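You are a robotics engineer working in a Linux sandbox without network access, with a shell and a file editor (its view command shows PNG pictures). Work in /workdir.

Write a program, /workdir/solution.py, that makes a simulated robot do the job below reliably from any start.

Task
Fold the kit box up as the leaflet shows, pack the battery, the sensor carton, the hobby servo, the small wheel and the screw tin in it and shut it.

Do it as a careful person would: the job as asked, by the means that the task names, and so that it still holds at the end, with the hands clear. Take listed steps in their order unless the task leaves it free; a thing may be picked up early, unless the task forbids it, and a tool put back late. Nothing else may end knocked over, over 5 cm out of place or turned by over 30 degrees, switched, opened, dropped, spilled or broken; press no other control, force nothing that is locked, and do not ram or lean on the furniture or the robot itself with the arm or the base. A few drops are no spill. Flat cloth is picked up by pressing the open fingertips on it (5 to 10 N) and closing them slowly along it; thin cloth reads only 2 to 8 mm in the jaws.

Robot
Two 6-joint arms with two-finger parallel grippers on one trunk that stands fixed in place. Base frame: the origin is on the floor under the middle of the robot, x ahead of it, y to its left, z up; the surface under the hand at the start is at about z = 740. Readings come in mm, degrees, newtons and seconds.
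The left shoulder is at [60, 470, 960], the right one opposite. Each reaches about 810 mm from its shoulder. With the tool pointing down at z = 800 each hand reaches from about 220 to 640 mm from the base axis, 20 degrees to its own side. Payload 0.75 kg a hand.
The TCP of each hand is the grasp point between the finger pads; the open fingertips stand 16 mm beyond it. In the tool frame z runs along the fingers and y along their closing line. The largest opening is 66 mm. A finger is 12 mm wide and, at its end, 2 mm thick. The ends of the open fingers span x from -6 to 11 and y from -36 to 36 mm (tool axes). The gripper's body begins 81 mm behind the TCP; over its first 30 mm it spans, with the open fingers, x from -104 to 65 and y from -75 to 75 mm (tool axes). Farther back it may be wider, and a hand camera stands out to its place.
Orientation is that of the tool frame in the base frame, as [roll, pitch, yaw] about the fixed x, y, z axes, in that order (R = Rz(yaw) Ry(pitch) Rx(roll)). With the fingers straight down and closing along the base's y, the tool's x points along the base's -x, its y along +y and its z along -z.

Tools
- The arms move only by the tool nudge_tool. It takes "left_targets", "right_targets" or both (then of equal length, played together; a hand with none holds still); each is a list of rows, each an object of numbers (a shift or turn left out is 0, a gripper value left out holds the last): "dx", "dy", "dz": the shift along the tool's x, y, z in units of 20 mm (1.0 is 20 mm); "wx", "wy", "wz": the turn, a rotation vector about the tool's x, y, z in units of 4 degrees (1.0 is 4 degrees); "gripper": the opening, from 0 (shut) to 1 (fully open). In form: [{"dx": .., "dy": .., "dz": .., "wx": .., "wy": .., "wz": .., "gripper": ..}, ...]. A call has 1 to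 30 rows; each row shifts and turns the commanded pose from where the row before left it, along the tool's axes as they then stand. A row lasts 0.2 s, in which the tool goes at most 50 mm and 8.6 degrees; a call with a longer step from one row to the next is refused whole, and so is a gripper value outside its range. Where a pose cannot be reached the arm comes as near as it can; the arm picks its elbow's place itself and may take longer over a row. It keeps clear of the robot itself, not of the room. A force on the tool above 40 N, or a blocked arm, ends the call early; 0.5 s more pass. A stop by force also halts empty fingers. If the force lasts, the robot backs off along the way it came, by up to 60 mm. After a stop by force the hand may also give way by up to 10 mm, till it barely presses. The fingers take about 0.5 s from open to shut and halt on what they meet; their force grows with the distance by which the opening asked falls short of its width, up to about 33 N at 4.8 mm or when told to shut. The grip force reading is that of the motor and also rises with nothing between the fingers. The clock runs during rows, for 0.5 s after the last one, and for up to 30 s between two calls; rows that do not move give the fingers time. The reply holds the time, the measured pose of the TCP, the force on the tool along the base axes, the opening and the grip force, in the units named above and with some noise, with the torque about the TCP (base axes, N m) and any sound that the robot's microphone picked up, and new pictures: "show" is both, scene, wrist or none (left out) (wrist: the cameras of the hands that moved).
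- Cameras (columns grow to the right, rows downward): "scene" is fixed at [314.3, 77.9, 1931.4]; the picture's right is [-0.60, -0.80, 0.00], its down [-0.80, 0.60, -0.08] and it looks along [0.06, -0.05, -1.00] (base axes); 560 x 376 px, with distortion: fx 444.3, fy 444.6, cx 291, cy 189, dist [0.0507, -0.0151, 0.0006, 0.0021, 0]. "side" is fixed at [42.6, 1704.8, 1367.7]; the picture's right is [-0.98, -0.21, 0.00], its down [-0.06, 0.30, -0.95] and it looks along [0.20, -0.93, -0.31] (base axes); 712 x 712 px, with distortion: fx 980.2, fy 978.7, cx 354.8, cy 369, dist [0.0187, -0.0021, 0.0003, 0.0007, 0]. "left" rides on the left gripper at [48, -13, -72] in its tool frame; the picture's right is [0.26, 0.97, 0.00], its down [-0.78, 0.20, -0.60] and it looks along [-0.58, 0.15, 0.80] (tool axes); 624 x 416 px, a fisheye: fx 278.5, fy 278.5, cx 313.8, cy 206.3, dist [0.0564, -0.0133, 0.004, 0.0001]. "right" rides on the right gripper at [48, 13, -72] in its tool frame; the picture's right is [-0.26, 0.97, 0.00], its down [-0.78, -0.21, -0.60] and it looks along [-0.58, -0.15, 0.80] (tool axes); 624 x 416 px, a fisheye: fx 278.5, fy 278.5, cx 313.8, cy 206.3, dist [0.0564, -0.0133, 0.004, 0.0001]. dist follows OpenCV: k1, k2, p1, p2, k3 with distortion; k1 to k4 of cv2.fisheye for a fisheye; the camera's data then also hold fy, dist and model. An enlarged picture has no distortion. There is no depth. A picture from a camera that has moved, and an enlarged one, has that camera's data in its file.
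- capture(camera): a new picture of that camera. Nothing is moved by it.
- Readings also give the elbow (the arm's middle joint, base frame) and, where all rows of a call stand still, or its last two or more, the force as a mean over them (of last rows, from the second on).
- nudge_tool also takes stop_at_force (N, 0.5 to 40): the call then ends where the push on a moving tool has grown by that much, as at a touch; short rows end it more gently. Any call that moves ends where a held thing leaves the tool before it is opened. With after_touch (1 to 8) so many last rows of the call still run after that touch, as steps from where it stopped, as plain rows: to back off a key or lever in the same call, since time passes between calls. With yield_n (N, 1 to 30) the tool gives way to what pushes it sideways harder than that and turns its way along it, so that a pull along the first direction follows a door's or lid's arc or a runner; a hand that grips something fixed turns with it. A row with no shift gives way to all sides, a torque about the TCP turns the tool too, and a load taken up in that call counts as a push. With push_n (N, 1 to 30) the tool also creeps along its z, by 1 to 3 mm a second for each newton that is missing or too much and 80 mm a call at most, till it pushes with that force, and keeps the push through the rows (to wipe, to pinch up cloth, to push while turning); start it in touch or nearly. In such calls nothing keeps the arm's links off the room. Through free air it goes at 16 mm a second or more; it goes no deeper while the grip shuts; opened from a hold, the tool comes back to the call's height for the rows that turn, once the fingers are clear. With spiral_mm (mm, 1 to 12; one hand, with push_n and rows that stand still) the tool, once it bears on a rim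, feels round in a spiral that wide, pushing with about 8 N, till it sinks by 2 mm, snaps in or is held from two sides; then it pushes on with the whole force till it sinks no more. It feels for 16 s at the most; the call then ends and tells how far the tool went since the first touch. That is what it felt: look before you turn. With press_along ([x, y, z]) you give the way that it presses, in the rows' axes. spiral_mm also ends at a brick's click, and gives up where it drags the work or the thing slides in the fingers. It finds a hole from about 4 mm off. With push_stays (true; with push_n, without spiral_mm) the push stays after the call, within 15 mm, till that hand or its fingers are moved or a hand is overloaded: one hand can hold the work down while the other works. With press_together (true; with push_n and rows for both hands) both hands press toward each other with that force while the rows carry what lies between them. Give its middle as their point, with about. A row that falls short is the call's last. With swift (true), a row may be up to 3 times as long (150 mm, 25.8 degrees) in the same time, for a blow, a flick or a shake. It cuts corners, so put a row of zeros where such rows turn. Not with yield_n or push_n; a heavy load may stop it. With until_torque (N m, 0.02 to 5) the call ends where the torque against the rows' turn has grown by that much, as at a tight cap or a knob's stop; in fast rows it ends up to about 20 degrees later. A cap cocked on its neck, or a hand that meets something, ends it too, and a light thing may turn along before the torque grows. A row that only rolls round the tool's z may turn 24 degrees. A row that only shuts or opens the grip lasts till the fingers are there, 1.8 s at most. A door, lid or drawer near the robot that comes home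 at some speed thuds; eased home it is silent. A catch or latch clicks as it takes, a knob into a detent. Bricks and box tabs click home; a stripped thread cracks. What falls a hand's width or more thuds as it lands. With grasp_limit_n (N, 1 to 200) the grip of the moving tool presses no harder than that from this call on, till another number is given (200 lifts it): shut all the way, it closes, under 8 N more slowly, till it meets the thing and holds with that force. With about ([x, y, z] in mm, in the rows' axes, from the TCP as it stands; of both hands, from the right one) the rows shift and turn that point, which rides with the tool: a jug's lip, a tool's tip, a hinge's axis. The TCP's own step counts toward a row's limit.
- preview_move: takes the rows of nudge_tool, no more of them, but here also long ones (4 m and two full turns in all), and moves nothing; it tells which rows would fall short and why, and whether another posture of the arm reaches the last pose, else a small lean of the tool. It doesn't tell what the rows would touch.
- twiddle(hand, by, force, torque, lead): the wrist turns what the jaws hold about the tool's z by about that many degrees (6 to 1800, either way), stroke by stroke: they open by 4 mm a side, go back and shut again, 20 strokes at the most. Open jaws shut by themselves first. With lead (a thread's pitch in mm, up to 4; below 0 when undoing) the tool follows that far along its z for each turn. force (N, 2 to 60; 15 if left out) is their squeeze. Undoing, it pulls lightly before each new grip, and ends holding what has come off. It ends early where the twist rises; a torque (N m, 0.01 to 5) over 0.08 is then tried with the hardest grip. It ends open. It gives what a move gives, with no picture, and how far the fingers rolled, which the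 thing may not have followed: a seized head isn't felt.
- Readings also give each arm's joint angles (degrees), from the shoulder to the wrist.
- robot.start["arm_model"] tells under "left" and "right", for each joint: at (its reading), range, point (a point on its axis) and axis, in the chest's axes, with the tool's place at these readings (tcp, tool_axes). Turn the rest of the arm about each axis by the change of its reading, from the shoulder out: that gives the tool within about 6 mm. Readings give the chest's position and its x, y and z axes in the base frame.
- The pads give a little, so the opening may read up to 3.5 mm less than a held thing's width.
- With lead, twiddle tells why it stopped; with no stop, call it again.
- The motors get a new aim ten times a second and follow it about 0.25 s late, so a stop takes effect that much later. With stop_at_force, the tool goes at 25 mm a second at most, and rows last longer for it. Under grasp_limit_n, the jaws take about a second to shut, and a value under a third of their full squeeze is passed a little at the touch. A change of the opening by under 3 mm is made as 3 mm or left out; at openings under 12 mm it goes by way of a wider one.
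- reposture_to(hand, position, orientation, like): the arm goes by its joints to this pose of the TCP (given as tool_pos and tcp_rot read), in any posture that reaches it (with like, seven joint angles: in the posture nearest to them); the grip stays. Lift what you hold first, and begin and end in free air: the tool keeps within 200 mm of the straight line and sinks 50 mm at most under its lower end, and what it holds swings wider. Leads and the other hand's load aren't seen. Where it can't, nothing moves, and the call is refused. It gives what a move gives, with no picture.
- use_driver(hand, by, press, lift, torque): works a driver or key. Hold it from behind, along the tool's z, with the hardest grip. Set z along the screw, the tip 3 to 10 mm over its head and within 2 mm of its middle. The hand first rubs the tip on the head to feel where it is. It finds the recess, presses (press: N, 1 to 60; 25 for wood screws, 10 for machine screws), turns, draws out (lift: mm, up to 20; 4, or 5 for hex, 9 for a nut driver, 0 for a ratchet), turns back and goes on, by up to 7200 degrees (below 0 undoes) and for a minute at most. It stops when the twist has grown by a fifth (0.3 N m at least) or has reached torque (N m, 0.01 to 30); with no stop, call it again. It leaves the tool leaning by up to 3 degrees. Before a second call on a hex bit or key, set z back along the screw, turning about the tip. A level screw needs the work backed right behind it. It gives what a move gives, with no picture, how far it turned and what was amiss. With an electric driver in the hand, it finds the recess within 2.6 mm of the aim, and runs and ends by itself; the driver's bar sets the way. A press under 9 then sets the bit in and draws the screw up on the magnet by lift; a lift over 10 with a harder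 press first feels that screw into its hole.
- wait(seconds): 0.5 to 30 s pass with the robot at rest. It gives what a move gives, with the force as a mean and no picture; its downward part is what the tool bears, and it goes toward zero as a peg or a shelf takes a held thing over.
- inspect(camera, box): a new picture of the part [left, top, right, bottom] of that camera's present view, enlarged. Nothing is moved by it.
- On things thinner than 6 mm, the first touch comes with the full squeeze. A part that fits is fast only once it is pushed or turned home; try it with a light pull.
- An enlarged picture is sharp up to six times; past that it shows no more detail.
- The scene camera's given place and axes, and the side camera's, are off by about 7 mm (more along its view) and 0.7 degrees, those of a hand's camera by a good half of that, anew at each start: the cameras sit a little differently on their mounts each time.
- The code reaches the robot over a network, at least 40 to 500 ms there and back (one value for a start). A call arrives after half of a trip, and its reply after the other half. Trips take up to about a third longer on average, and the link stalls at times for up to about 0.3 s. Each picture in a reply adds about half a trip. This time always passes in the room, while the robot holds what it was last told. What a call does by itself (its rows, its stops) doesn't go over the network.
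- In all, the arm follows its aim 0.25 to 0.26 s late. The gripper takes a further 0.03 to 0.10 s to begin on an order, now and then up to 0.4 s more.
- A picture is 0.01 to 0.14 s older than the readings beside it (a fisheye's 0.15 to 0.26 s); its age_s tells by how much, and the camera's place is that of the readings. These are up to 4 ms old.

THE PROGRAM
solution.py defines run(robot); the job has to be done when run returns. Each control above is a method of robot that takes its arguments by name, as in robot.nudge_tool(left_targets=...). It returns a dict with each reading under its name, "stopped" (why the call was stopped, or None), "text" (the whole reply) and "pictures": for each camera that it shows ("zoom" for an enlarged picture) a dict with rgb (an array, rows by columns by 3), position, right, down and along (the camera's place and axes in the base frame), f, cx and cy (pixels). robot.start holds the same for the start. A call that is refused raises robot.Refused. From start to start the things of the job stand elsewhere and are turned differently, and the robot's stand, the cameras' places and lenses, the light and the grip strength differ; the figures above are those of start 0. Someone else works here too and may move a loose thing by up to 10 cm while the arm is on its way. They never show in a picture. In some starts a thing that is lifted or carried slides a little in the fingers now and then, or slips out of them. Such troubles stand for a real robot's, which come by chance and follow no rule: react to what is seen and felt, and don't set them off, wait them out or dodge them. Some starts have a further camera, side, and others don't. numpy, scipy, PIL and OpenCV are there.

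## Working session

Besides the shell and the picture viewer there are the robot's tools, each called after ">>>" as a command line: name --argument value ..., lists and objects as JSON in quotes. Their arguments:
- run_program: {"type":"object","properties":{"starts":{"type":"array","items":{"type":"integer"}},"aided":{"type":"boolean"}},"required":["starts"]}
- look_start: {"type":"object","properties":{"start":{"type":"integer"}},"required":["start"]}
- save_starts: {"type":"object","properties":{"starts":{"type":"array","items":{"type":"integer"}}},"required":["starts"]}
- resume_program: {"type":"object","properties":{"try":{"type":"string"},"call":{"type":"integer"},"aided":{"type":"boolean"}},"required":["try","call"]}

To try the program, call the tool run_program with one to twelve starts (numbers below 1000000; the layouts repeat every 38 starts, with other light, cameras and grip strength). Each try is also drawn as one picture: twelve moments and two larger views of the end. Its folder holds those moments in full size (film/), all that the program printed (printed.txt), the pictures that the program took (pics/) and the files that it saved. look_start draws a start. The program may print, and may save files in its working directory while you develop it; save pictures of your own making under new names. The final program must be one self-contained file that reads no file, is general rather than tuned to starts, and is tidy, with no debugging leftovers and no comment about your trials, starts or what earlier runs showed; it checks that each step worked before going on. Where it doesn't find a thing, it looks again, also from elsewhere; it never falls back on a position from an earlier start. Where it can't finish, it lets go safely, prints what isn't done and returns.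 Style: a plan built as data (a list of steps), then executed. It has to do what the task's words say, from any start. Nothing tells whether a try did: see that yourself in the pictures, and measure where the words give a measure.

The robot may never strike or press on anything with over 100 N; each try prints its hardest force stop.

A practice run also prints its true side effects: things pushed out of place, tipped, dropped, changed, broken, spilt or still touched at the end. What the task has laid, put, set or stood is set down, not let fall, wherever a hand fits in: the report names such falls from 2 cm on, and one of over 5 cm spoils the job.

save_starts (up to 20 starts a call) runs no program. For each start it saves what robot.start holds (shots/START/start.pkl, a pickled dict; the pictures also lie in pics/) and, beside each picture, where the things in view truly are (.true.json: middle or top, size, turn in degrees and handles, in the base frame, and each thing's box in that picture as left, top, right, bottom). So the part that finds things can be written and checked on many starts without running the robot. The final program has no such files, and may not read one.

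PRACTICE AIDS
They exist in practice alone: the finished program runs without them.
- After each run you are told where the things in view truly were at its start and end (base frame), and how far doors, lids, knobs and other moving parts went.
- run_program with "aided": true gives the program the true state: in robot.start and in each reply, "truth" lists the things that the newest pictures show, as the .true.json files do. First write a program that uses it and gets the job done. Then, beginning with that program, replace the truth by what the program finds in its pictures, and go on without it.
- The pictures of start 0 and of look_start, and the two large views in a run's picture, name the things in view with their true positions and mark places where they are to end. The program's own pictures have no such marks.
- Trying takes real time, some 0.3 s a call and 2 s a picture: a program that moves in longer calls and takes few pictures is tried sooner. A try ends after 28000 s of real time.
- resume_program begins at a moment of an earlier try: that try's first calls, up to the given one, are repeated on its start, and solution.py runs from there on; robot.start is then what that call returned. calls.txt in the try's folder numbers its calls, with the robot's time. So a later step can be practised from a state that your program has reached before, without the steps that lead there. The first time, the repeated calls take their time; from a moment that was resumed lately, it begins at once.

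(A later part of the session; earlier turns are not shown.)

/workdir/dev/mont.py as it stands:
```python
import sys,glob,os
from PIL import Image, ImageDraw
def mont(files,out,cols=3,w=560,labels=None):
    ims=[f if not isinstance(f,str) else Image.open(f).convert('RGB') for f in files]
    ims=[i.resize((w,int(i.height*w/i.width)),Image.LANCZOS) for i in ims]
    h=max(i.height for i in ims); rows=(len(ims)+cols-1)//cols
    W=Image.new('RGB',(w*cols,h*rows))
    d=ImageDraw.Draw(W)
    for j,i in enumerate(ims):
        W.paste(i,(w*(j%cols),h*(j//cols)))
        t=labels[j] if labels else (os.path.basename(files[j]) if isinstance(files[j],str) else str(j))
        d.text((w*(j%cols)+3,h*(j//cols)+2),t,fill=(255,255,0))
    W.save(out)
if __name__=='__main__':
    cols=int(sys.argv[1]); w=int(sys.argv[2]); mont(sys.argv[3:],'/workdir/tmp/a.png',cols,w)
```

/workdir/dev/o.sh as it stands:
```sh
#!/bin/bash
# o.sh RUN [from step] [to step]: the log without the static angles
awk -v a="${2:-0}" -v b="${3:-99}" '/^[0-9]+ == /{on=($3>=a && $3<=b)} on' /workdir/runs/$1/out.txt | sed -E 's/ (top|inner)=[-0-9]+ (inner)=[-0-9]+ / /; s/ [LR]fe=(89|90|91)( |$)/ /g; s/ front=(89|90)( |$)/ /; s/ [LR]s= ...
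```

>>> run_program --starts '[1,2,3,6,20,36]' --aided true

```text
start 1: the program ran to its end; ended at 699 s after 215 calls; force stops 0; side effects: none; picture: runs/069_start1/film.png
truly, at the start (base frame, mm): kit box middle [373.0, 34.0, 741.0], turned 168.0 degrees; battery middle [309.0, 475.0, 749.0], turned -81.0 degrees; kit box inside top [372.0, 32.0, 743.0], turned 168.0 degrees; sensor carton middle [578.0, 318.0, 750.0], turned 172.0 degrees; hobby servo middle [338.0, 389.0, 750.0], turned -110.0 degrees; small wheel middle [364.0, -425.0, 750.0], turned -38.0 degrees; screw tin middle [546.0, -292.0, 750.0], turned 117.0 degrees; kit box right front ear middle [283.0, 178.0, 741.0], turned to -0.0 degrees (shut 90.0, open 0.0); kit box right back ear middle [232.0, -62.0, 741.0], turned to 0.0 degrees (shut 90.0, open 0.0); kit box back wall middle [347.0, -87.0, 741.0], turned to -0.0 degrees (shut 90.0, open 0.0); kit box front wall middle [398.0, 154.0, 741.0], turned to -0.0 degrees (shut 90.0, open 0.0); kit box wall top middle [404.0, 184.0, 741.0], turned to -0.0 degrees (shut 90.0, open 0.0); kit box inner wall middle [411.0, 212.0, 741.0], turned to -0.0 degrees (shut 90.0, open 0.0); kit box right side middle [257.0, 58.0, 741.0], turned to 0.0 degrees (shut 90.0, open 0.0); kit box right lid wing middle [216.0, -183.0, 741.0], turned to 0.0 degrees (shut 90.0, open 0.0); kit box lid middle [323.0, -202.0, 741.0], turned to 0.0 degrees (shut 90.0, open 0.0)
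truly, at the end (base frame, mm): kit box middle [327.0, 2.0, 741.0], turned -174.0 degrees; battery middle [382.0, 4.0, 752.0], turned 6.0 degrees; kit box inside top [327.0, 0.0, 743.0], turned -174.0 degrees; sensor carton middle [400.0, 51.0, 775.0], turned 93.0 degrees; hobby servo middle [338.0, 391.0, 750.0], turned -111.0 degrees; small wheel middle [364.0, -425.0, 750.0], turned -38.0 degrees; screw tin middle [529.0, -369.0, 750.0], turned 85.0 degrees; kit box lid flap middle [362.0, -337.0, 762.0], turned to 68.1 degrees (shut 90.0, open 0.0); kit box right lid wing middle [267.0, -251.0, 762.0], turned to 95.6 degrees (shut 90.0, open 0.0); kit box lid middle [351.0, -238.0, 742.0], turned to -0.0 degrees (shut 90.0, open 0.0); kit box left lid wing middle [434.0, -233.0, 762.0], turned to 101.3 degrees (shut 90.0, open 0.0); kit box back wall middle [339.0, -121.0, 741.0], turned to 0.0 degrees (shut 90.0, open 0.0); leaflet middle [501.0, -192.0, 800.0], turned -63.0 degrees; kit box right back ear middle [275.0, -97.0, 767.0], turned to 90.4 degrees (shut 90.0, open 0.0); kit box left back ear middle [399.0, -84.0, 769.0], turned to 90.3 degrees (shut 90.0, open 0.0); kit box wall top middle [317.0, 95.0, 795.0], turned to 82.5 degrees (shut 90.0, open 0.0)
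truly, parts that move: kit box right front ear turns from 90 (shut) to 0 (open) degrees: -0 at the start, -72 to 154.3 on the way, 89.6 at the end; kit box right back ear turns from 90 (shut) to 0 (open) degrees: 0 at the start, -71.9 to 155.9 on the way, 90.4 at the end; kit box back wall turns from 90 (shut) to 0 (open) degrees: -0 at the start, -0.7 to 0.3 on the way, 0 at the end; kit box front wall turns from 90 (shut) to 0 (open) degrees: -0 at the start, -0.1 to 90.5 on the way, 89.5 at the end; kit box wall top turns from 90 (shut) to 0 (open) degrees: -0 at the start, -1.1 to 90 on the way, 82.5 at the end; kit box inner wall turns from 90 (shut) to 0 (open) degrees: -0 at the start, -0 to 99.9 on the way, 96.6 at the end; kit box right side turns from 90 (shut) to 0 (open) degrees: 0 at the start, 0 to 159 on the way, 91.4 at the end; kit box right lid wing turns from 90 (shut) to 0 (open) degrees: 0 at the start, 0 to 162.4 on the way, 95.6 at the end
Trouble trying to pack the hobby servo: the box is not where it was
Trouble trying to pack the hobby servo: the box is not where it was
Trouble trying to pack the hobby servo: the box is not where it was
Trouble trying to pack the hobby servo: the box is not where it was

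start 2: the program ran to its end; ended at 481 s after 154 calls; force stops 1, the hardest at 45 N; side effects: none; picture: runs/069_start2/film.png
truly, at the start (base frame, mm): kit box middle [428.0, 11.0, 741.0], turned -176.0 degrees; battery middle [359.0, 315.0, 749.0], turned -76.0 degrees; kit box inside top [428.0, 9.0, 743.0], turned -176.0 degrees; sensor carton middle [464.0, 290.0, 750.0], turned -102.0 degrees; hobby servo middle [284.0, 198.0, 750.0], turned -166.0 degrees; small wheel middle [283.0, -407.0, 750.0], turned 140.0 degrees; screw tin middle [374.0, -395.0, 750.0], turned 94.0 degrees; kit box inner wall middle [415.0, 193.0, 741.0], turned to -0.0 degrees (shut 90.0, open 0.0); kit box wall top middle [417.0, 163.0, 741.0], turned to -0.0 degrees (shut 90.0, open 0.0); kit box front wall middle [419.0, 134.0, 741.0], turned to -0.0 degrees (shut 90.0, open 0.0); kit box back wall middle [436.0, -112.0, 741.0], turned to -0.0 degrees (shut 90.0, open 0.0); kit box right back ear middle [318.0, -120.0, 741.0], turned to 0.0 degrees (shut 90.0, open 0.0); kit box left front ear middle [537.0, 141.0, 741.0], turned to -0.0 degrees (shut 90.0, open 0.0); kit box right lid wing middle [337.0, -241.0, 741.0], turned to 0.0 degrees (shut 90.0, open 0.0); kit box lid middle [444.0, -230.0, 741.0], turned to 0.0 degrees (shut 90.0, open 0.0); kit box right front ear middle [302.0, 125.0, 741.0], turned to -0.0 degrees (shut 90.0, open 0.0)
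truly, at the end (base frame, mm): kit box middle [410.0, 47.0, 741.0], turned -175.0 degrees; battery middle [353.0, 401.0, 749.0], turned -76.0 degrees; kit box inside top [410.0, 45.0, 743.0], turned -175.0 degrees; sensor carton middle [544.0, 296.0, 750.0], turned -102.0 degrees; hobby servo middle [284.0, 303.0, 750.0], turned -166.0 degrees; small wheel middle [283.0, -407.0, 750.0], turned 140.0 degrees; screw tin middle [377.0, -459.0, 750.0], turned 94.0 degrees; kit box wall top middle [402.0, 140.0, 795.0], turned to 80.2 degrees (shut 90.0, open 0.0); kit box inner wall middle [402.0, 136.0, 770.0], turned to 98.9 degrees (shut 90.0, open 0.0); kit box front wall middle [401.0, 144.0, 768.0], turned to 89.6 degrees (shut 90.0, open 0.0); kit box right front ear middle [340.0, 134.0, 768.0], turned to 89.6 degrees (shut 90.0, open 0.0); kit box left front ear middle [463.0, 146.0, 767.0], turned to 89.6 degrees (shut 90.0, open 0.0); kit box back wall middle [421.0, -76.0, 741.0], turned to 0.0 degrees (shut 90.0, open 0.0); kit box right side middle [319.0, 39.0, 768.0], turned to 90.2 degrees (shut 90.0, open 0.0); kit box left side middle [501.0, 55.0, 768.0], turned to 91.4 degrees (shut 90.0, open 0.0); kit box left back ear middle [530.0, -58.0, 768.0], turned to -41.3 degrees (shut 90.0, open 0.0)
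truly, parts that move: kit box inner wall turns from 90 (shut) to 0 (open) degrees: -0 at the start, -0 to 100.1 on the way, 98.9 at the end; kit box wall top turns from 90 (shut) to 0 (open) degrees: -0 at the start, -0.6 to 96.2 on the way, 80.2 at the end; kit box front wall turns from 90 (shut) to 0 (open) degrees: -0 at the start, -0.2 to 90.5 on the way, 89.6 at the end; kit box back wall turns from 90 (shut) to 0 (open) degrees: -0 at the start, -0 to 0.3 on the way, 0 at the end; kit box right back ear turns from 90 (shut) to 0 (open) degrees: 0 at the start, -74.2 to 0.1 on the way, -40.8 at the end; kit box left front ear turns from 90 (shut) to 0 (open) degrees: -0 at the start, -75.7 to 150 on the way, 89.6 at the end; kit box right lid wing turns from 90 (shut) to 0 (open) degrees: 0 at the start, 0 to 0.2 on the way, 0.1 at the end; kit box lid turns from 90 (shut) to 0 (open) degrees: 0 at the start, -0.3 to 0 on the way, -0 at the end
Trouble trying to fold up the near side: stopped in row 25 (left hand): the force on the tool passed its limit at 45 N (the readings are from after the stop); the commanded pose is now the measured one
Trouble trying to fold in the far back ear: the right arm cannot reach [540. -67. 822.]
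Trouble trying to fold in the far back ear: the right arm cannot reach [537. -67. 822.]
Trouble trying to fold in the far back ear: the right arm cannot reach [536. -67. 822.]
Trouble trying to fold in the far back ear: the right arm cannot reach [536. -67. 822.]

start 3: the program ran to its end; ended at 442 s after 125 calls; force stops 1, the hardest at 46 N; side effects: none; picture: runs/069_start3/film.png
truly, at the start (base frame, mm): kit box middle [486.0, 12.0, 741.0], turned -167.0 degrees; battery middle [362.0, 390.0, 749.0], turned 179.0 degrees; kit box inside top [487.0, 10.0, 743.0], turned -167.0 degrees; sensor carton middle [636.0, 255.0, 750.0], turned 59.0 degrees; hobby servo middle [553.0, 316.0, 750.0], turned 107.0 degrees; small wheel middle [549.0, -454.0, 750.0], turned 15.0 degrees; screw tin middle [426.0, -387.0, 750.0], turned -74.0 degrees; kit box right front ear middle [343.0, 104.0, 741.0], turned to -0.0 degrees (shut 90.0, open 0.0); kit box wall top middle [451.0, 161.0, 741.0], turned to -0.0 degrees (shut 90.0, open 0.0); kit box inner wall middle [444.0, 189.0, 741.0], turned to -0.0 degrees (shut 90.0, open 0.0); kit box front wall middle [458.0, 132.0, 741.0], turned to -0.0 degrees (shut 90.0, open 0.0); kit box right side middle [371.0, -16.0, 741.0], turned to 0.0 degrees (shut 90.0, open 0.0); kit box right back ear middle [400.0, -135.0, 741.0], turned to 0.0 degrees (shut 90.0, open 0.0); kit box left front ear middle [573.0, 158.0, 741.0], turned to -0.0 degrees (shut 90.0, open 0.0); kit box right lid wing middle [438.0, -251.0, 741.0], turned to 0.0 degrees (shut 90.0, open 0.0); kit box left side middle [601.0, 39.0, 741.0], turned to 0.0 degrees (shut 90.0, open 0.0)
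truly, at the end (base frame, mm): kit box middle [413.0, 54.0, 741.0], turned -177.0 degrees; battery middle [362.0, 390.0, 749.0], turned 179.0 degrees; kit box inside top [413.0, 53.0, 743.0], turned -177.0 degrees; sensor carton middle [636.0, 255.0, 750.0], turned 59.0 degrees; hobby servo middle [553.0, 316.0, 750.0], turned 107.0 degrees; small wheel middle [549.0, -454.0, 750.0], turned 15.0 degrees; screw tin middle [426.0, -387.0, 750.0], turned -74.0 degrees; kit box wall top middle [409.0, 148.0, 795.0], turned to 80.3 degrees (shut 90.0, open 0.0); kit box inner wall middle [409.0, 144.0, 770.0], turned to 98.8 degrees (shut 90.0, open 0.0); kit box front wall middle [408.0, 151.0, 768.0], turned to 89.6 degrees (shut 90.0, open 0.0); kit box right front ear middle [347.0, 145.0, 767.0], turned to 89.6 degrees (shut 90.0, open 0.0); kit box left front ear middle [470.0, 151.0, 767.0], turned to 89.6 degrees (shut 90.0, open 0.0); kit box back wall middle [420.0, -69.0, 742.0], turned to 0.0 degrees (shut 90.0, open 0.0); kit box right side middle [323.0, 50.0, 768.0], turned to 91.4 degrees (shut 90.0, open 0.0); kit box left side middle [504.0, 59.0, 768.0], turned to 91.4 degrees (shut 90.0, open 0.0); kit box right back ear middle [310.0, -67.0, 768.0], turned to -38.9 degrees (shut 90.0, open 0.0)
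truly, parts that move: kit box right front ear turns from 90 (shut) to 0 (open) degrees: -0 at the start, -71.4 to 153.1 on the way, 89.6 at the end; kit box wall top turns from 90 (shut) to 0 (open) degrees: -0 at the start, -0.1 to 96.3 on the way, 80.3 at the end; kit box inner wall turns from 90 (shut) to 0 (open) degrees: -0 at the start, -0 to 100 on the way, 98.8 at the end; kit box front wall turns from 90 (shut) to 0 (open) degrees: -0 at the start, -0.2 to 90.5 on the way, 89.6 at the end; kit box right side turns from 90 (shut) to 0 (open) degrees: 0 at the start, 0 to 158.8 on the way, 91.4 at the end; kit box right back ear turns from 90 (shut) to 0 (open) degrees: 0 at the start, -71.4 to 0.1 on the way, -38.9 at the end; kit box left front ear turns from 90 (shut) to 0 (open) degrees: -0 at the start, -77.6 to 149.4 on the way, 89.6 at the end; kit box right lid wing turns from 90 (shut) to 0 (open) degrees: 0 at the start, 0 to 0.2 on the way, 0.1 at the end
Trouble trying to fold up the near side: stopped in row 25 (left hand): the force on the tool passed its limit at 46 N (the readings are from after the stop); the commanded pose is now the measured one
Trouble trying to fold in the far back ear: the right arm cannot reach [535. -62. 822.]
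Trouble trying to fold in the far back ear: the right arm cannot reach [532. -62. 822.]
Trouble trying to fold in the far back ear: the right arm cannot reach [532. -62. 822.]
Trouble trying to fold in the far back ear: the right arm cannot reach [532. -61. 822.]

start 6: the program ran to its end; ended at 431 s after 134 calls; force stops 0; side effects: none; picture: runs/069_start6/film.png
truly, at the start (base frame, mm): kit box middle [407.0, 153.0, 741.0], turned -166.0 degrees; battery middle [252.0, 477.0, 749.0], turned -61.0 degrees; kit box inside top [407.0, 152.0, 743.0], turned -166.0 degrees; sensor carton middle [481.0, 454.0, 750.0], turned 81.0 degrees; hobby servo middle [307.0, 605.0, 750.0], turned -71.0 degrees; small wheel middle [272.0, -225.0, 750.0], turned -156.0 degrees; screw tin middle [451.0, -281.0, 750.0], turned 73.0 degrees; kit box inner wall middle [363.0, 331.0, 741.0], turned to -0.0 degrees (shut 90.0, open 0.0); kit box wall top middle [370.0, 302.0, 741.0], turned to -0.0 degrees (shut 90.0, open 0.0); kit box front wall middle [377.0, 273.0, 741.0], turned to -0.0 degrees (shut 90.0, open 0.0); kit box left front ear middle [492.0, 301.0, 741.0], turned to -0.0 degrees (shut 90.0, open 0.0); kit box right front ear middle [263.0, 244.0, 741.0], turned to -0.0 degrees (shut 90.0, open 0.0); kit box left side middle [522.0, 182.0, 741.0], turned to 0.0 degrees (shut 90.0, open 0.0); kit box right side middle [292.0, 125.0, 741.0], turned to 0.0 degrees (shut 90.0, open 0.0); kit box lid flap middle [492.0, -191.0, 741.0], turned to 0.0 degrees (shut 90.0, open 0.0)
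truly, at the end (base frame, mm): kit box middle [404.0, 69.0, 741.0], turned -177.0 degrees; battery middle [252.0, 477.0, 749.0], turned -61.0 degrees; kit box inside top [404.0, 67.0, 743.0], turned -177.0 degrees; sensor carton middle [481.0, 454.0, 750.0], turned 81.0 degrees; hobby servo middle [307.0, 605.0, 750.0], turned -71.0 degrees; small wheel middle [265.0, -351.0, 750.0], turned -156.0 degrees; screw tin middle [514.0, -356.0, 750.0], turned 73.0 degrees; kit box wall top middle [398.0, 162.0, 795.0], turned to 79.0 degrees (shut 90.0, open 0.0); kit box inner wall middle [398.0, 158.0, 770.0], turned to 100.1 degrees (shut 90.0, open 0.0); kit box front wall middle [398.0, 165.0, 768.0], turned to 89.6 degrees (shut 90.0, open 0.0); kit box right front ear middle [337.0, 158.0, 767.0], turned to 89.6 degrees (shut 90.0, open 0.0); kit box left front ear middle [460.0, 166.0, 767.0], turned to 89.6 degrees (shut 90.0, open 0.0); kit box back wall middle [411.0, -54.0, 741.0], turned to 0.0 degrees (shut 90.0, open 0.0); kit box right side middle [313.0, 63.0, 768.0], turned to 91.4 degrees (shut 90.0, open 0.0); kit box left side middle [494.0, 74.0, 768.0], turned to 91.4 degrees (shut 90.0, open 0.0); kit box left back ear middle [521.0, -40.0, 768.0], turned to -41.6 degrees (shut 90.0, open 0.0)
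truly, parts that move: kit box inner wall turns from 90 (shut) to 0 (open) degrees: -0 at the start, -0 to 104 on the way, 100.1 at the end; kit box wall top turns from 90 (shut) to 0 (open) degrees: -0 at the start, -0.2 to 86.4 on the way, 79 at the end; kit box front wall turns from 90 (shut) to 0 (open) degrees: -0 at the start, -0.1 to 90.5 on the way, 89.6 at the end; kit box left front ear turns from 90 (shut) to 0 (open) degrees: -0 at the start, -75.8 to 150.9 on the way, 89.6 at the end; kit box right front ear turns from 90 (shut) to 0 (open) degrees: -0 at the start, -71.1 to 151.6 on the way, 89.6 at the end; kit box left side turns from 90 (shut) to 0 (open) degrees: 0 at the start, 0 to 160.2 on the way, 91.4 at the end; kit box right side turns from 90 (shut) to 0 (open) degrees: 0 at the start, 0 to 158.7 on the way, 91.4 at the end; kit box lid flap turns from 90 (shut) to 0 (open) degrees: 0 at the start, 0 to 0.2 on the way, 0.1 at the end
Trouble trying to fold in the far back ear: the right arm cannot reach [534. -43. 822.]
Trouble trying to fold in the far back ear: the right arm cannot reach [533. -43. 822.]
Trouble trying to fold in the far back ear: the right arm cannot reach [533. -43. 822.]
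Trouble trying to fold in the far back ear: the right arm cannot reach [532. -43. 822.]

start 20: the program ran to its end; ended at 891 s after 247 calls; force stops 2, the hardest at 46 N; side effects: none; picture: runs/069_start20/film.png
truly, at the start (base frame, mm): kit box middle [426.0, 135.0, 741.0], turned 150.0 degrees; battery middle [297.0, 400.0, 749.0], turned 144.0 degrees; kit box inside top [425.0, 133.0, 743.0], turned 150.0 degrees; sensor carton middle [550.0, 409.0, 750.0], turned 84.0 degrees; hobby servo middle [448.0, 400.0, 750.0], turned 147.0 degrees; small wheel middle [291.0, -328.0, 750.0], turned -172.0 degrees; screw tin middle [432.0, -332.0, 750.0], turned -88.0 degrees; kit box right front ear middle [385.0, 300.0, 741.0], turned to -0.0 degrees (shut 90.0, open 0.0); kit box right side middle [323.0, 193.0, 741.0], turned to 0.0 degrees (shut 90.0, open 0.0); kit box lid middle [305.0, -75.0, 741.0], turned to 0.0 degrees (shut 90.0, open 0.0); kit box right lid wing middle [210.0, -24.0, 741.0], turned to 0.0 degrees (shut 90.0, open 0.0); kit box front wall middle [487.0, 241.0, 741.0], turned to -0.0 degrees (shut 90.0, open 0.0); kit box wall top middle [502.0, 267.0, 741.0], turned to -0.0 degrees (shut 90.0, open 0.0); kit box back wall middle [364.0, 28.0, 741.0], turned to -0.0 degrees (shut 90.0, open 0.0); kit box inner wall middle [517.0, 293.0, 741.0], turned to -0.0 degrees (shut 90.0, open 0.0); kit box right back ear middle [262.0, 87.0, 741.0], turned to 0.0 degrees (shut 90.0, open 0.0)
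truly, at the end (base frame, mm): kit box middle [389.0, 19.0, 741.0], turned -178.0 degrees; battery middle [362.0, 15.0, 752.0], turned -178.0 degrees; kit box inside top [390.0, 17.0, 743.0], turned -178.0 degrees; sensor carton middle [423.0, 62.0, 753.0], turned 93.0 degrees; hobby servo middle [349.0, 68.0, 753.0], turned 3.0 degrees; small wheel middle [423.0, -28.0, 753.0], turned -100.0 degrees; screw tin middle [355.0, -40.0, 753.0], turned -39.0 degrees; kit box wall top middle [387.0, 112.0, 794.0], turned to 91.7 degrees (shut 90.0, open 0.0); kit box back wall middle [392.0, -78.0, 768.0], turned to 89.2 degrees (shut 90.0, open 0.0); kit box front wall middle [387.0, 116.0, 768.0], turned to 89.5 degrees (shut 90.0, open 0.0); kit box inner wall middle [387.0, 108.0, 768.0], turned to 87.5 degrees (shut 90.0, open 0.0); kit box right back ear middle [331.0, -76.0, 767.0], turned to 89.6 degrees (shut 90.0, open 0.0); kit box lid flap middle [387.0, 105.0, 766.0], turned to 87.3 degrees (shut 90.0, open 0.0); kit box left front ear middle [449.0, 114.0, 768.0], turned to 89.6 degrees (shut 90.0, open 0.0); kit box left back ear middle [455.0, -73.0, 768.0], turned to 89.6 degrees (shut 90.0, open 0.0); kit box right front ear middle [325.0, 110.0, 767.0], turned to 89.6 degrees (shut 90.0, open 0.0)
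truly, parts that move: kit box right front ear turns from 90 (shut) to 0 (open) degrees: -0 at the start, -70.2 to 154.4 on the way, 89.6 at the end; kit box right side turns from 90 (shut) to 0 (open) degrees: 0 at the start, 0 to 158.4 on the way, 91.2 at the end; kit box lid turns from 90 (shut) to 0 (open) degrees: 0 at the start, -2.7 to 92.7 on the way, 92.7 at the end; kit box right lid wing turns from 90 (shut) to 0 (open) degrees: 0 at the start, 0 to 163.5 on the way, 95.8 at the end; kit box front wall turns from 90 (shut) to 0 (open) degrees: -0 at the start, -0.2 to 90.5 on the way, 89.5 at the end; kit box wall top turns from 90 (shut) to 0 (open) degrees: -0 at the start, -0.1 to 91.8 on the way, 91.7 at the end; kit box back wall turns from 90 (shut) to 0 (open) degrees: -0 at the start, -0.2 to 90.6 on the way, 89.2 at the end; kit box inner wall turns from 90 (shut) to 0 (open) degrees: -0 at the start, -0 to 99.8 on the way, 87.5 at the end
Trouble trying to fold up the near wing: stopped in row 24 (right hand): the force on the tool passed its limit at 46 N (the readings are from after the stop); the commanded pose is now the measured one
Trouble trying to fold up the flap: stopped in row 25 (right hand): the force on the tool passed its limit at 44 N (the readings are from after the stop); the commanded pose is now the measured one

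start 36: the program ran to its end; ended at 105 s after 45 calls; force stops 0; side effects: none; picture: runs/069_start36/film.png
truly, at the start (base frame, mm): kit box middle [427.0, -110.0, 741.0], turned 27.0 degrees; battery middle [519.0, 293.0, 749.0], turned -134.0 degrees; kit box inside top [426.0, -109.0, 743.0], turned 27.0 degrees; sensor carton middle [442.0, 448.0, 750.0], turned 163.0 degrees; hobby servo middle [244.0, 313.0, 750.0], turned -58.0 degrees; small wheel middle [431.0, -508.0, 750.0], turned -90.0 degrees; screw tin middle [364.0, -365.0, 750.0], turned 83.0 degrees; kit box right lid wing middle [412.0, 157.0, 741.0], turned to 0.0 degrees (shut 90.0, open 0.0); kit box lid middle [318.0, 105.0, 741.0], turned to 0.0 degrees (shut 90.0, open 0.0); kit box lid flap middle [266.0, 206.0, 741.0], turned to 0.0 degrees (shut 90.0, open 0.0); kit box left side middle [321.0, -164.0, 741.0], turned to 0.0 degrees (shut 90.0, open 0.0); kit box left front ear middle [377.0, -273.0, 741.0], turned to -0.0 degrees (shut 90.0, open 0.0); kit box front wall middle [482.0, -220.0, 741.0], turned to -0.0 degrees (shut 90.0, open 0.0); kit box right back ear middle [477.0, 52.0, 741.0], turned to 0.0 degrees (shut 90.0, open 0.0); kit box wall top middle [496.0, -247.0, 741.0], turned to -0.0 degrees (shut 90.0, open 0.0); kit box back wall middle [371.0, 0.0, 741.0], turned to -0.0 degrees (shut 90.0, open 0.0)
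truly, at the end (base frame, mm): kit box middle [427.0, -110.0, 741.0], turned 27.0 degrees; battery middle [519.0, 293.0, 749.0], turned -134.0 degrees; kit box inside top [426.0, -109.0, 743.0], turned 27.0 degrees; sensor carton middle [442.0, 448.0, 750.0], turned 163.0 degrees; hobby servo middle [244.0, 313.0, 750.0], turned -58.0 degrees; small wheel middle [431.0, -508.0, 750.0], turned -90.0 degrees; screw tin middle [364.0, -365.0, 750.0], turned 83.0 degrees; kit box right lid wing middle [412.0, 157.0, 741.0], turned to 0.0 degrees (shut 90.0, open 0.0); parts bin middle [701.0, 420.0, 802.0], turned -94.0 degrees; kit box right back ear middle [477.0, 52.0, 741.0], turned to 0.0 degrees (shut 90.0, open 0.0); kit box lid flap middle [266.0, 206.0, 741.0], turned to 0.0 degrees (shut 90.0, open 0.0); kit box lid middle [318.0, 105.0, 741.0], turned to 0.0 degrees (shut 90.0, open 0.0); kit box left side middle [321.0, -164.0, 741.0], turned to 0.0 degrees (shut 90.0, open 0.0); kit box back wall middle [371.0, 0.0, 741.0], turned to -0.0 degrees (shut 90.0, open 0.0); kit box left back ear middle [266.0, -54.0, 741.0], turned to 0.0 degrees (shut 90.0, open 0.0); kit box left front ear middle [377.0, -273.0, 741.0], turned to -0.0 degrees (shut 90.0, open 0.0)
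truly, parts that move: kit box right lid wing turns from 90 (shut) to 0 (open) degrees: 0 at the start, 0 to 0 on the way, 0 at the end; kit box lid turns from 90 (shut) to 0 (open) degrees: 0 at the start, 0 to 0 on the way, 0 at the end; kit box lid flap turns from 90 (shut) to 0 (open) degrees: 0 at the start, 0 to 0 on the way, 0 at the end; kit box left side turns from 90 (shut) to 0 (open) degrees: 0 at the start, 0 to 0 on the way, 0 at the end; kit box left front ear turns from 90 (shut) to 0 (open) degrees: -0 at the start, -0 to -0 on the way, -0 at the end; kit box front wall turns from 90 (shut) to 0 (open) degrees: -0 at the start, -0 to -0 on the way, -0 at the end; kit box right back ear turns from 90 (shut) to 0 (open) degrees: 0 at the start, 0 to 0 on the way, 0 at the end; kit box wall top turns from 90 (shut) to 0 (open) degrees: -0 at the start, -0 to -0 on the way, -0 at the end
Trouble trying to make room around the blank: a finger came down on the battery
Trouble trying to make room around the blank: a finger came down on the battery
Trouble trying to make room around the blank: a finger came down on the battery
Trouble trying to make room around the blank: a finger came down on the battery
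```

```bash
cd /workdir; python3 dev/sum.py 069
```

```text
069_start1 2@12: . . 3@17: 1 12 20 95 4@35: 1 4 19 96 5@50: -42 87 6@56: -39 93 8@64: -1/1 15/-0 46/15 9@74: 46/14 heard: click, click 10@80: -41 92 11@88: -39 91 12@93: . . 13@98: -1 14 24 95 14@111: 0 15 27 97 15@125: 9(0!) 18 ERR[6 0 -1] 65 16@134: . . . 18@154: ERR[38 3 -6] miss[-22 -7 18] 19@163: SHARE0.34 <<171 TROUBLE the box is not where it was ['pack', 'carry', 'slot_now', 'look', 'look']>> SHARE0.51 SHARE0.40 <<185 TROUBLE the box is not where it was ['pack', 'carry', 'slot_now', 'look', 'look']>> SHARE0.51 SHARE0.47 <<199 TROUBLE the box is not where it was ['pack', 'carry', 'slot_now', 'look', 'look']>> ERR[-6 3 0] SHARE0.54 ERR[-6 3 0] SHARE0.40 <<213 TROUBLE the box is not where it was ['pack', 'carry', 'slot_now', 'look', 'look']>> <<215 GAVE UP pack the hobby servo>>
069_start2 2@44: . . 3@50: 2 13 miss[-5 -1 -23] <<60 TROUBLE stopped in row 25 (left hand): the force on the tool passed its limit at 45 N (the readings are from after the stop); the commanded pose is>> 22 96 4@74: 1 12 22 95 5@89: -41 89 6@95: -42 89 8@104: 1/-1 15/-0 46/13 9@114: 46/13 heard: click, click 10@120: -42 <<124 TROUBLE the right arm cannot reach [540. -67. 822.] ['fold_ear', 'move', 'move', 'move', 'stations']>> -41 <<133 TROUBLE the right arm cannot reach [537. -67. 822.] ['fold_ear', 'move', 'move', 'move', 'stations']>> -41 <<142 TROUBLE the right arm cannot reach [536. -67. 822.] ['fold_ear', 'move', 'move', 'move', 'stations']>> -41 <<151 TROUBLE the right arm cannot reach [536. -67. 822.] ['fold_ear', 'move', 'move', 'move', 'stations']>> <<154 GAVE UP fold in the far back ear>>
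069_start20 2@28: . . . 3@37: 2 14 22 95 4@55: 1 17 96 5@67: -43 89 6@73: -39 93 8@81: 0/0 18/-0 46/15 9@91: 45/15 heard: click, click 10@97: -42 90 11@105: -39 94 12@110: . . 13@115: -1 16 miss[-6  0 -24] <<123 TROUBLE stopped in row 24 (right hand): the force on the tool passed its limit at 46 N (the readings are from after the stop); the commanded pose >> 25 97 101 14@137: -5(0!) 14 23 100 15@151: 3 16 miss[ 2 -3 -24] <<159 TROUBLE stopped in row 25 (right hand): the force on the tool passed its limit at 44 N (the readings are from after the stop); the commanded pose >> 23 68 16@171: . . . 22@227: 0 6 89/86 DONE t=880
069_start3 2@12: . . . 3@21: 2 15 miss[-5 -1 -23] <<31 TROUBLE stopped in row 25 (left hand): the force on the tool passed its limit at 46 N (the readings are from after the stop); the commanded pose is>> 24 95 4@45: 2 16 25 96 5@60: -43 89 6@66: -39 90 8@75: -2/1 15/0 45/13 9@85: 45/13 heard: click, click 10@91: -43 <<95 TROUBLE the right arm cannot reach [535. -62. 822.] ['fold_ear', 'move', 'move', 'move', 'stations']>> -43 <<104 TROUBLE the right arm cannot reach [532. -62. 822.] ['fold_ear', 'move', 'move', 'move', 'stations']>> -43 <<113 TROUBLE the right arm cannot reach [532. -62. 822.] ['fold_ear', 'move', 'move', 'move', 'stations']>> -43 <<122 TROUBLE the right arm cannot reach [532. -61. 822.] ['fold_ear', 'move', 'move', 'move', 'stations']>> <<125 GAVE UP fold in the far back ear>>
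069_start36 1@12: <<16 TROUBLE a finger came down on the battery ['clear', 'grasp']>> <<25 TROUBLE a finger came down on the battery ['clear', 'grasp']>> <<34 TROUBLE a finger came down on the battery ['clear', 'grasp']>> <<43 TROUBLE a finger came down on the battery ['clear', 'grasp']>> <<45 GAVE UP make room around the blank>>
069_start6 2@28: . . 3@33: 2 14 22 95 4@51: 0 14 24 95 5@66: -42 89 6@72: -39 90 8@81: 0/-0 13/2 46/13 9@91: 45/13 heard: click, click 10@101: -41 <<104 TROUBLE the right arm cannot reach [534. -43. 822.] ['fold_ear', 'move', 'move', 'move', 'stations']>> -41 <<113 TROUBLE the right arm cannot reach [533. -43. 822.] ['fold_ear', 'move', 'move', 'move', 'stations']>> -41 <<122 TROUBLE the right arm cannot reach [533. -43. 822.] ['fold_ear', 'move', 'move', 'move', 'stations']>> -41 <<131 TROUBLE the right arm cannot reach [532. -43. 822.] ['fold_ear', 'move', 'move', 'move', 'stations']>> <<134 GAVE UP fold in the far back ear>>
```

```bash
cd /workdir && dev/o.sh 069_start1 16 19 | head -32; dev/o.sh 069_start36 | head -24; cd runs; python3 ../dev/mont.py 4 468 069_start1/o15[1-9].jpg 069_start1/o16[0-4].jpg 069_start36/p017*.jpg 069_start36/film/0[23]*
```

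```text
134 == 16 slide the box between the hands t=478
135 look r [385.4 119.1 176.4] err [-2.6 -1.9 -1.6] share 0.68/1 | 
136 miss [0.7 -0.1 0.3] l [1 -31 5] F[2 -4 21] w0 | r [-8 244 151] F[0 2 0] w66
137 miss [-0.6 0.9 0.5] l [1 -30 5] F[2 -3 21] w0 | r [-1 283 4] F[-1 0 17] w30
139 look r [377.2 25.2 177.3] err [-6.8 -3.8 -0.7] share 0.73/1 | 
140 miss [-0.7 -3.2 -0.8] l [-1 -34 4] F[2 -3 17] w0 | r [-9 262 151] F[-1 0 -2] w66
141 miss [-0.1 -0.4 0.7] l [-1 -33 4] F[3 -5 18] w0 | r [0 281 4] F[-2 0 16] w28
143 look r [377.1 17. 177.5] err [-6.9 -4. -1.5] share 0.78/1 | 
143 == 17 pack the battery t=507
145 look l [380.1 20.2 177.5] err [-3.9 -0.8 -1.5] share 0.76/1 | 
146 look r [378.1 17.9 177.7] err [-5.9 -3.1 -1.3] share 0.80/1 | 
147 item battery [312. 473. 99.] 0.84 true [309.0, 475.0, 749.0] -81.0
150 miss [1.5 1. 1.1] l [86 -452 6] F[1 0 1] w36 | r [1 295 149] F[-2 -1 -1] w66
152 look r [378.5 19.5 177.8] err [-5.5 -1.5 -1.2] share 0.71/1 | 
153 miss [1.4 -1. -1.3] l [31 3 5] F[2 -3 5] w36 | r [3 297 150] F[0 0 -1] w66
154 == 18 pack the sensor carton t=541
155 look r [376.6 17.9 177.6] err [-7.4 -3.1 -1.4] share 0.76/1 | 
156 item sensor carton [578. 314. 171.] 0.87 true [578.0, 318.0, 750.0] 172.0
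159 miss [1. 1.5 0.2] l [-188 -305 5] F[-1 0 3] w42 | r [-3 294 152] F[1 1 0] w66
161 look r [374.6 11.9 177.4] err [33.6 2.9 -6.6] share 0.65/5 | 
162 miss [-21.7 -7. 18.3] l [-58 -49 25] F[-2 -4 20] w43 | r [-6 289 152] F[1 0 0] w66
163 == 19 pack the hobby servo t=562
164 look r [322.5 1.1 184.9] err [-4.5 -0.9 -1.1] share 0.55/5 | 
165 item hobby servo [339. 387. 339.] 0.84 true [338.0, 389.0, 750.0] -110.0
168 miss [0.5 0.1 1.9] l [-43 -387 6] F[-1 0 2] w39 | r [-12 289 149] F[-1 -1 -1] w65
170 look r [322.5 1.1 184.9] err [-4.5 -0.9 -1.1] share 0.34/5 | 
171 TROUBLE the box is not where it was ['pack', 'carry', 'slot_now', 'look', 'look']
171 at l [-42 -387 7] F[-1 0 1] w39 | r [-12 289 149] F[-1 -1 -1] w66
172 peek trouble flap=68 Rbe=90 Rw=96 Lbe=90 Lw=101
178 look r [317.9 4.2 185.4] err [-9.1 2.2 -0.6] share 0.51/5 | 
179 item hobby servo [339. 386.5 339. ] 0.84 true [338.0, 388.0, 750.0] -110.0
182 miss [0. -1. -0.9] l [-51 -384 4] F[-2 0 0] w39 | r [5 296 151] F[1 0 0] w66
0 == 0 find the blank and the things t=0
12 item battery [520. 286. 45.] 0.82 true [519.0, 293.0, 749.0] -134.0
12 item sensor carton [449. 446. 161.5] 0.78 true [442.0, 448.0, 750.0] 163.0
12 item hobby servo [253. 309. 29.] 0.71 true [244.0, 313.0, 750.0] -58.0
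12 item small wheel [426. -508. 0.] 0.73 true [431.0, -508.0, 750.0] -90.0
12 item screw tin [362. -366. 0.] 0.94 true [364.0, -365.0, 750.0] 83.0
12 == 1 make room around the blank t=35
13 item battery [525. 288. 45.] 0.82 true [519.0, 293.0, 749.0] -134.0
14 item battery [524. 289. 45.] 0.82 true [519.0, 293.0, 749.0] -134.0
16 TROUBLE a finger came down on the battery ['clear', 'grasp']
16 at l [266 316 11] F[-4 2 10] w57 | r [-233 -182 249] F[2 0 -1] w66
17 peek trouble 
22 item battery [524. 288. 45.] 0.82 true [519.0, 293.0, 749.0] -134.0
23 item battery [524. 289. 45.] 0.82 true [519.0, 293.0, 749.0] -134.0
25 TROUBLE a finger came down on the battery ['clear', 'grasp']
25 at l [267 315 11] F[-3 2 10] w57 | r [-300 18 292] F[1 0 -1] w66
26 peek trouble 
31 item battery [524. 288. 45.] 0.82 true [519.0, 293.0, 749.0] -134.0
32 item battery [524. 289. 45.] 0.82 true [519.0, 293.0, 749.0] -134.0
34 TROUBLE a finger came down on the battery ['clear', 'grasp']
34 at l [266 317 11] F[-2 3 9] w57 | r [-301 18 288] F[0 1 0] w66
35 peek trouble 
40 item battery [524. 289. 45.] 0.82 true [519.0, 293.0, 749.0] -134.0
41 item battery [524. 289. 45.] 0.82 true [519.0, 293.0, 749.0] -134.0
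```

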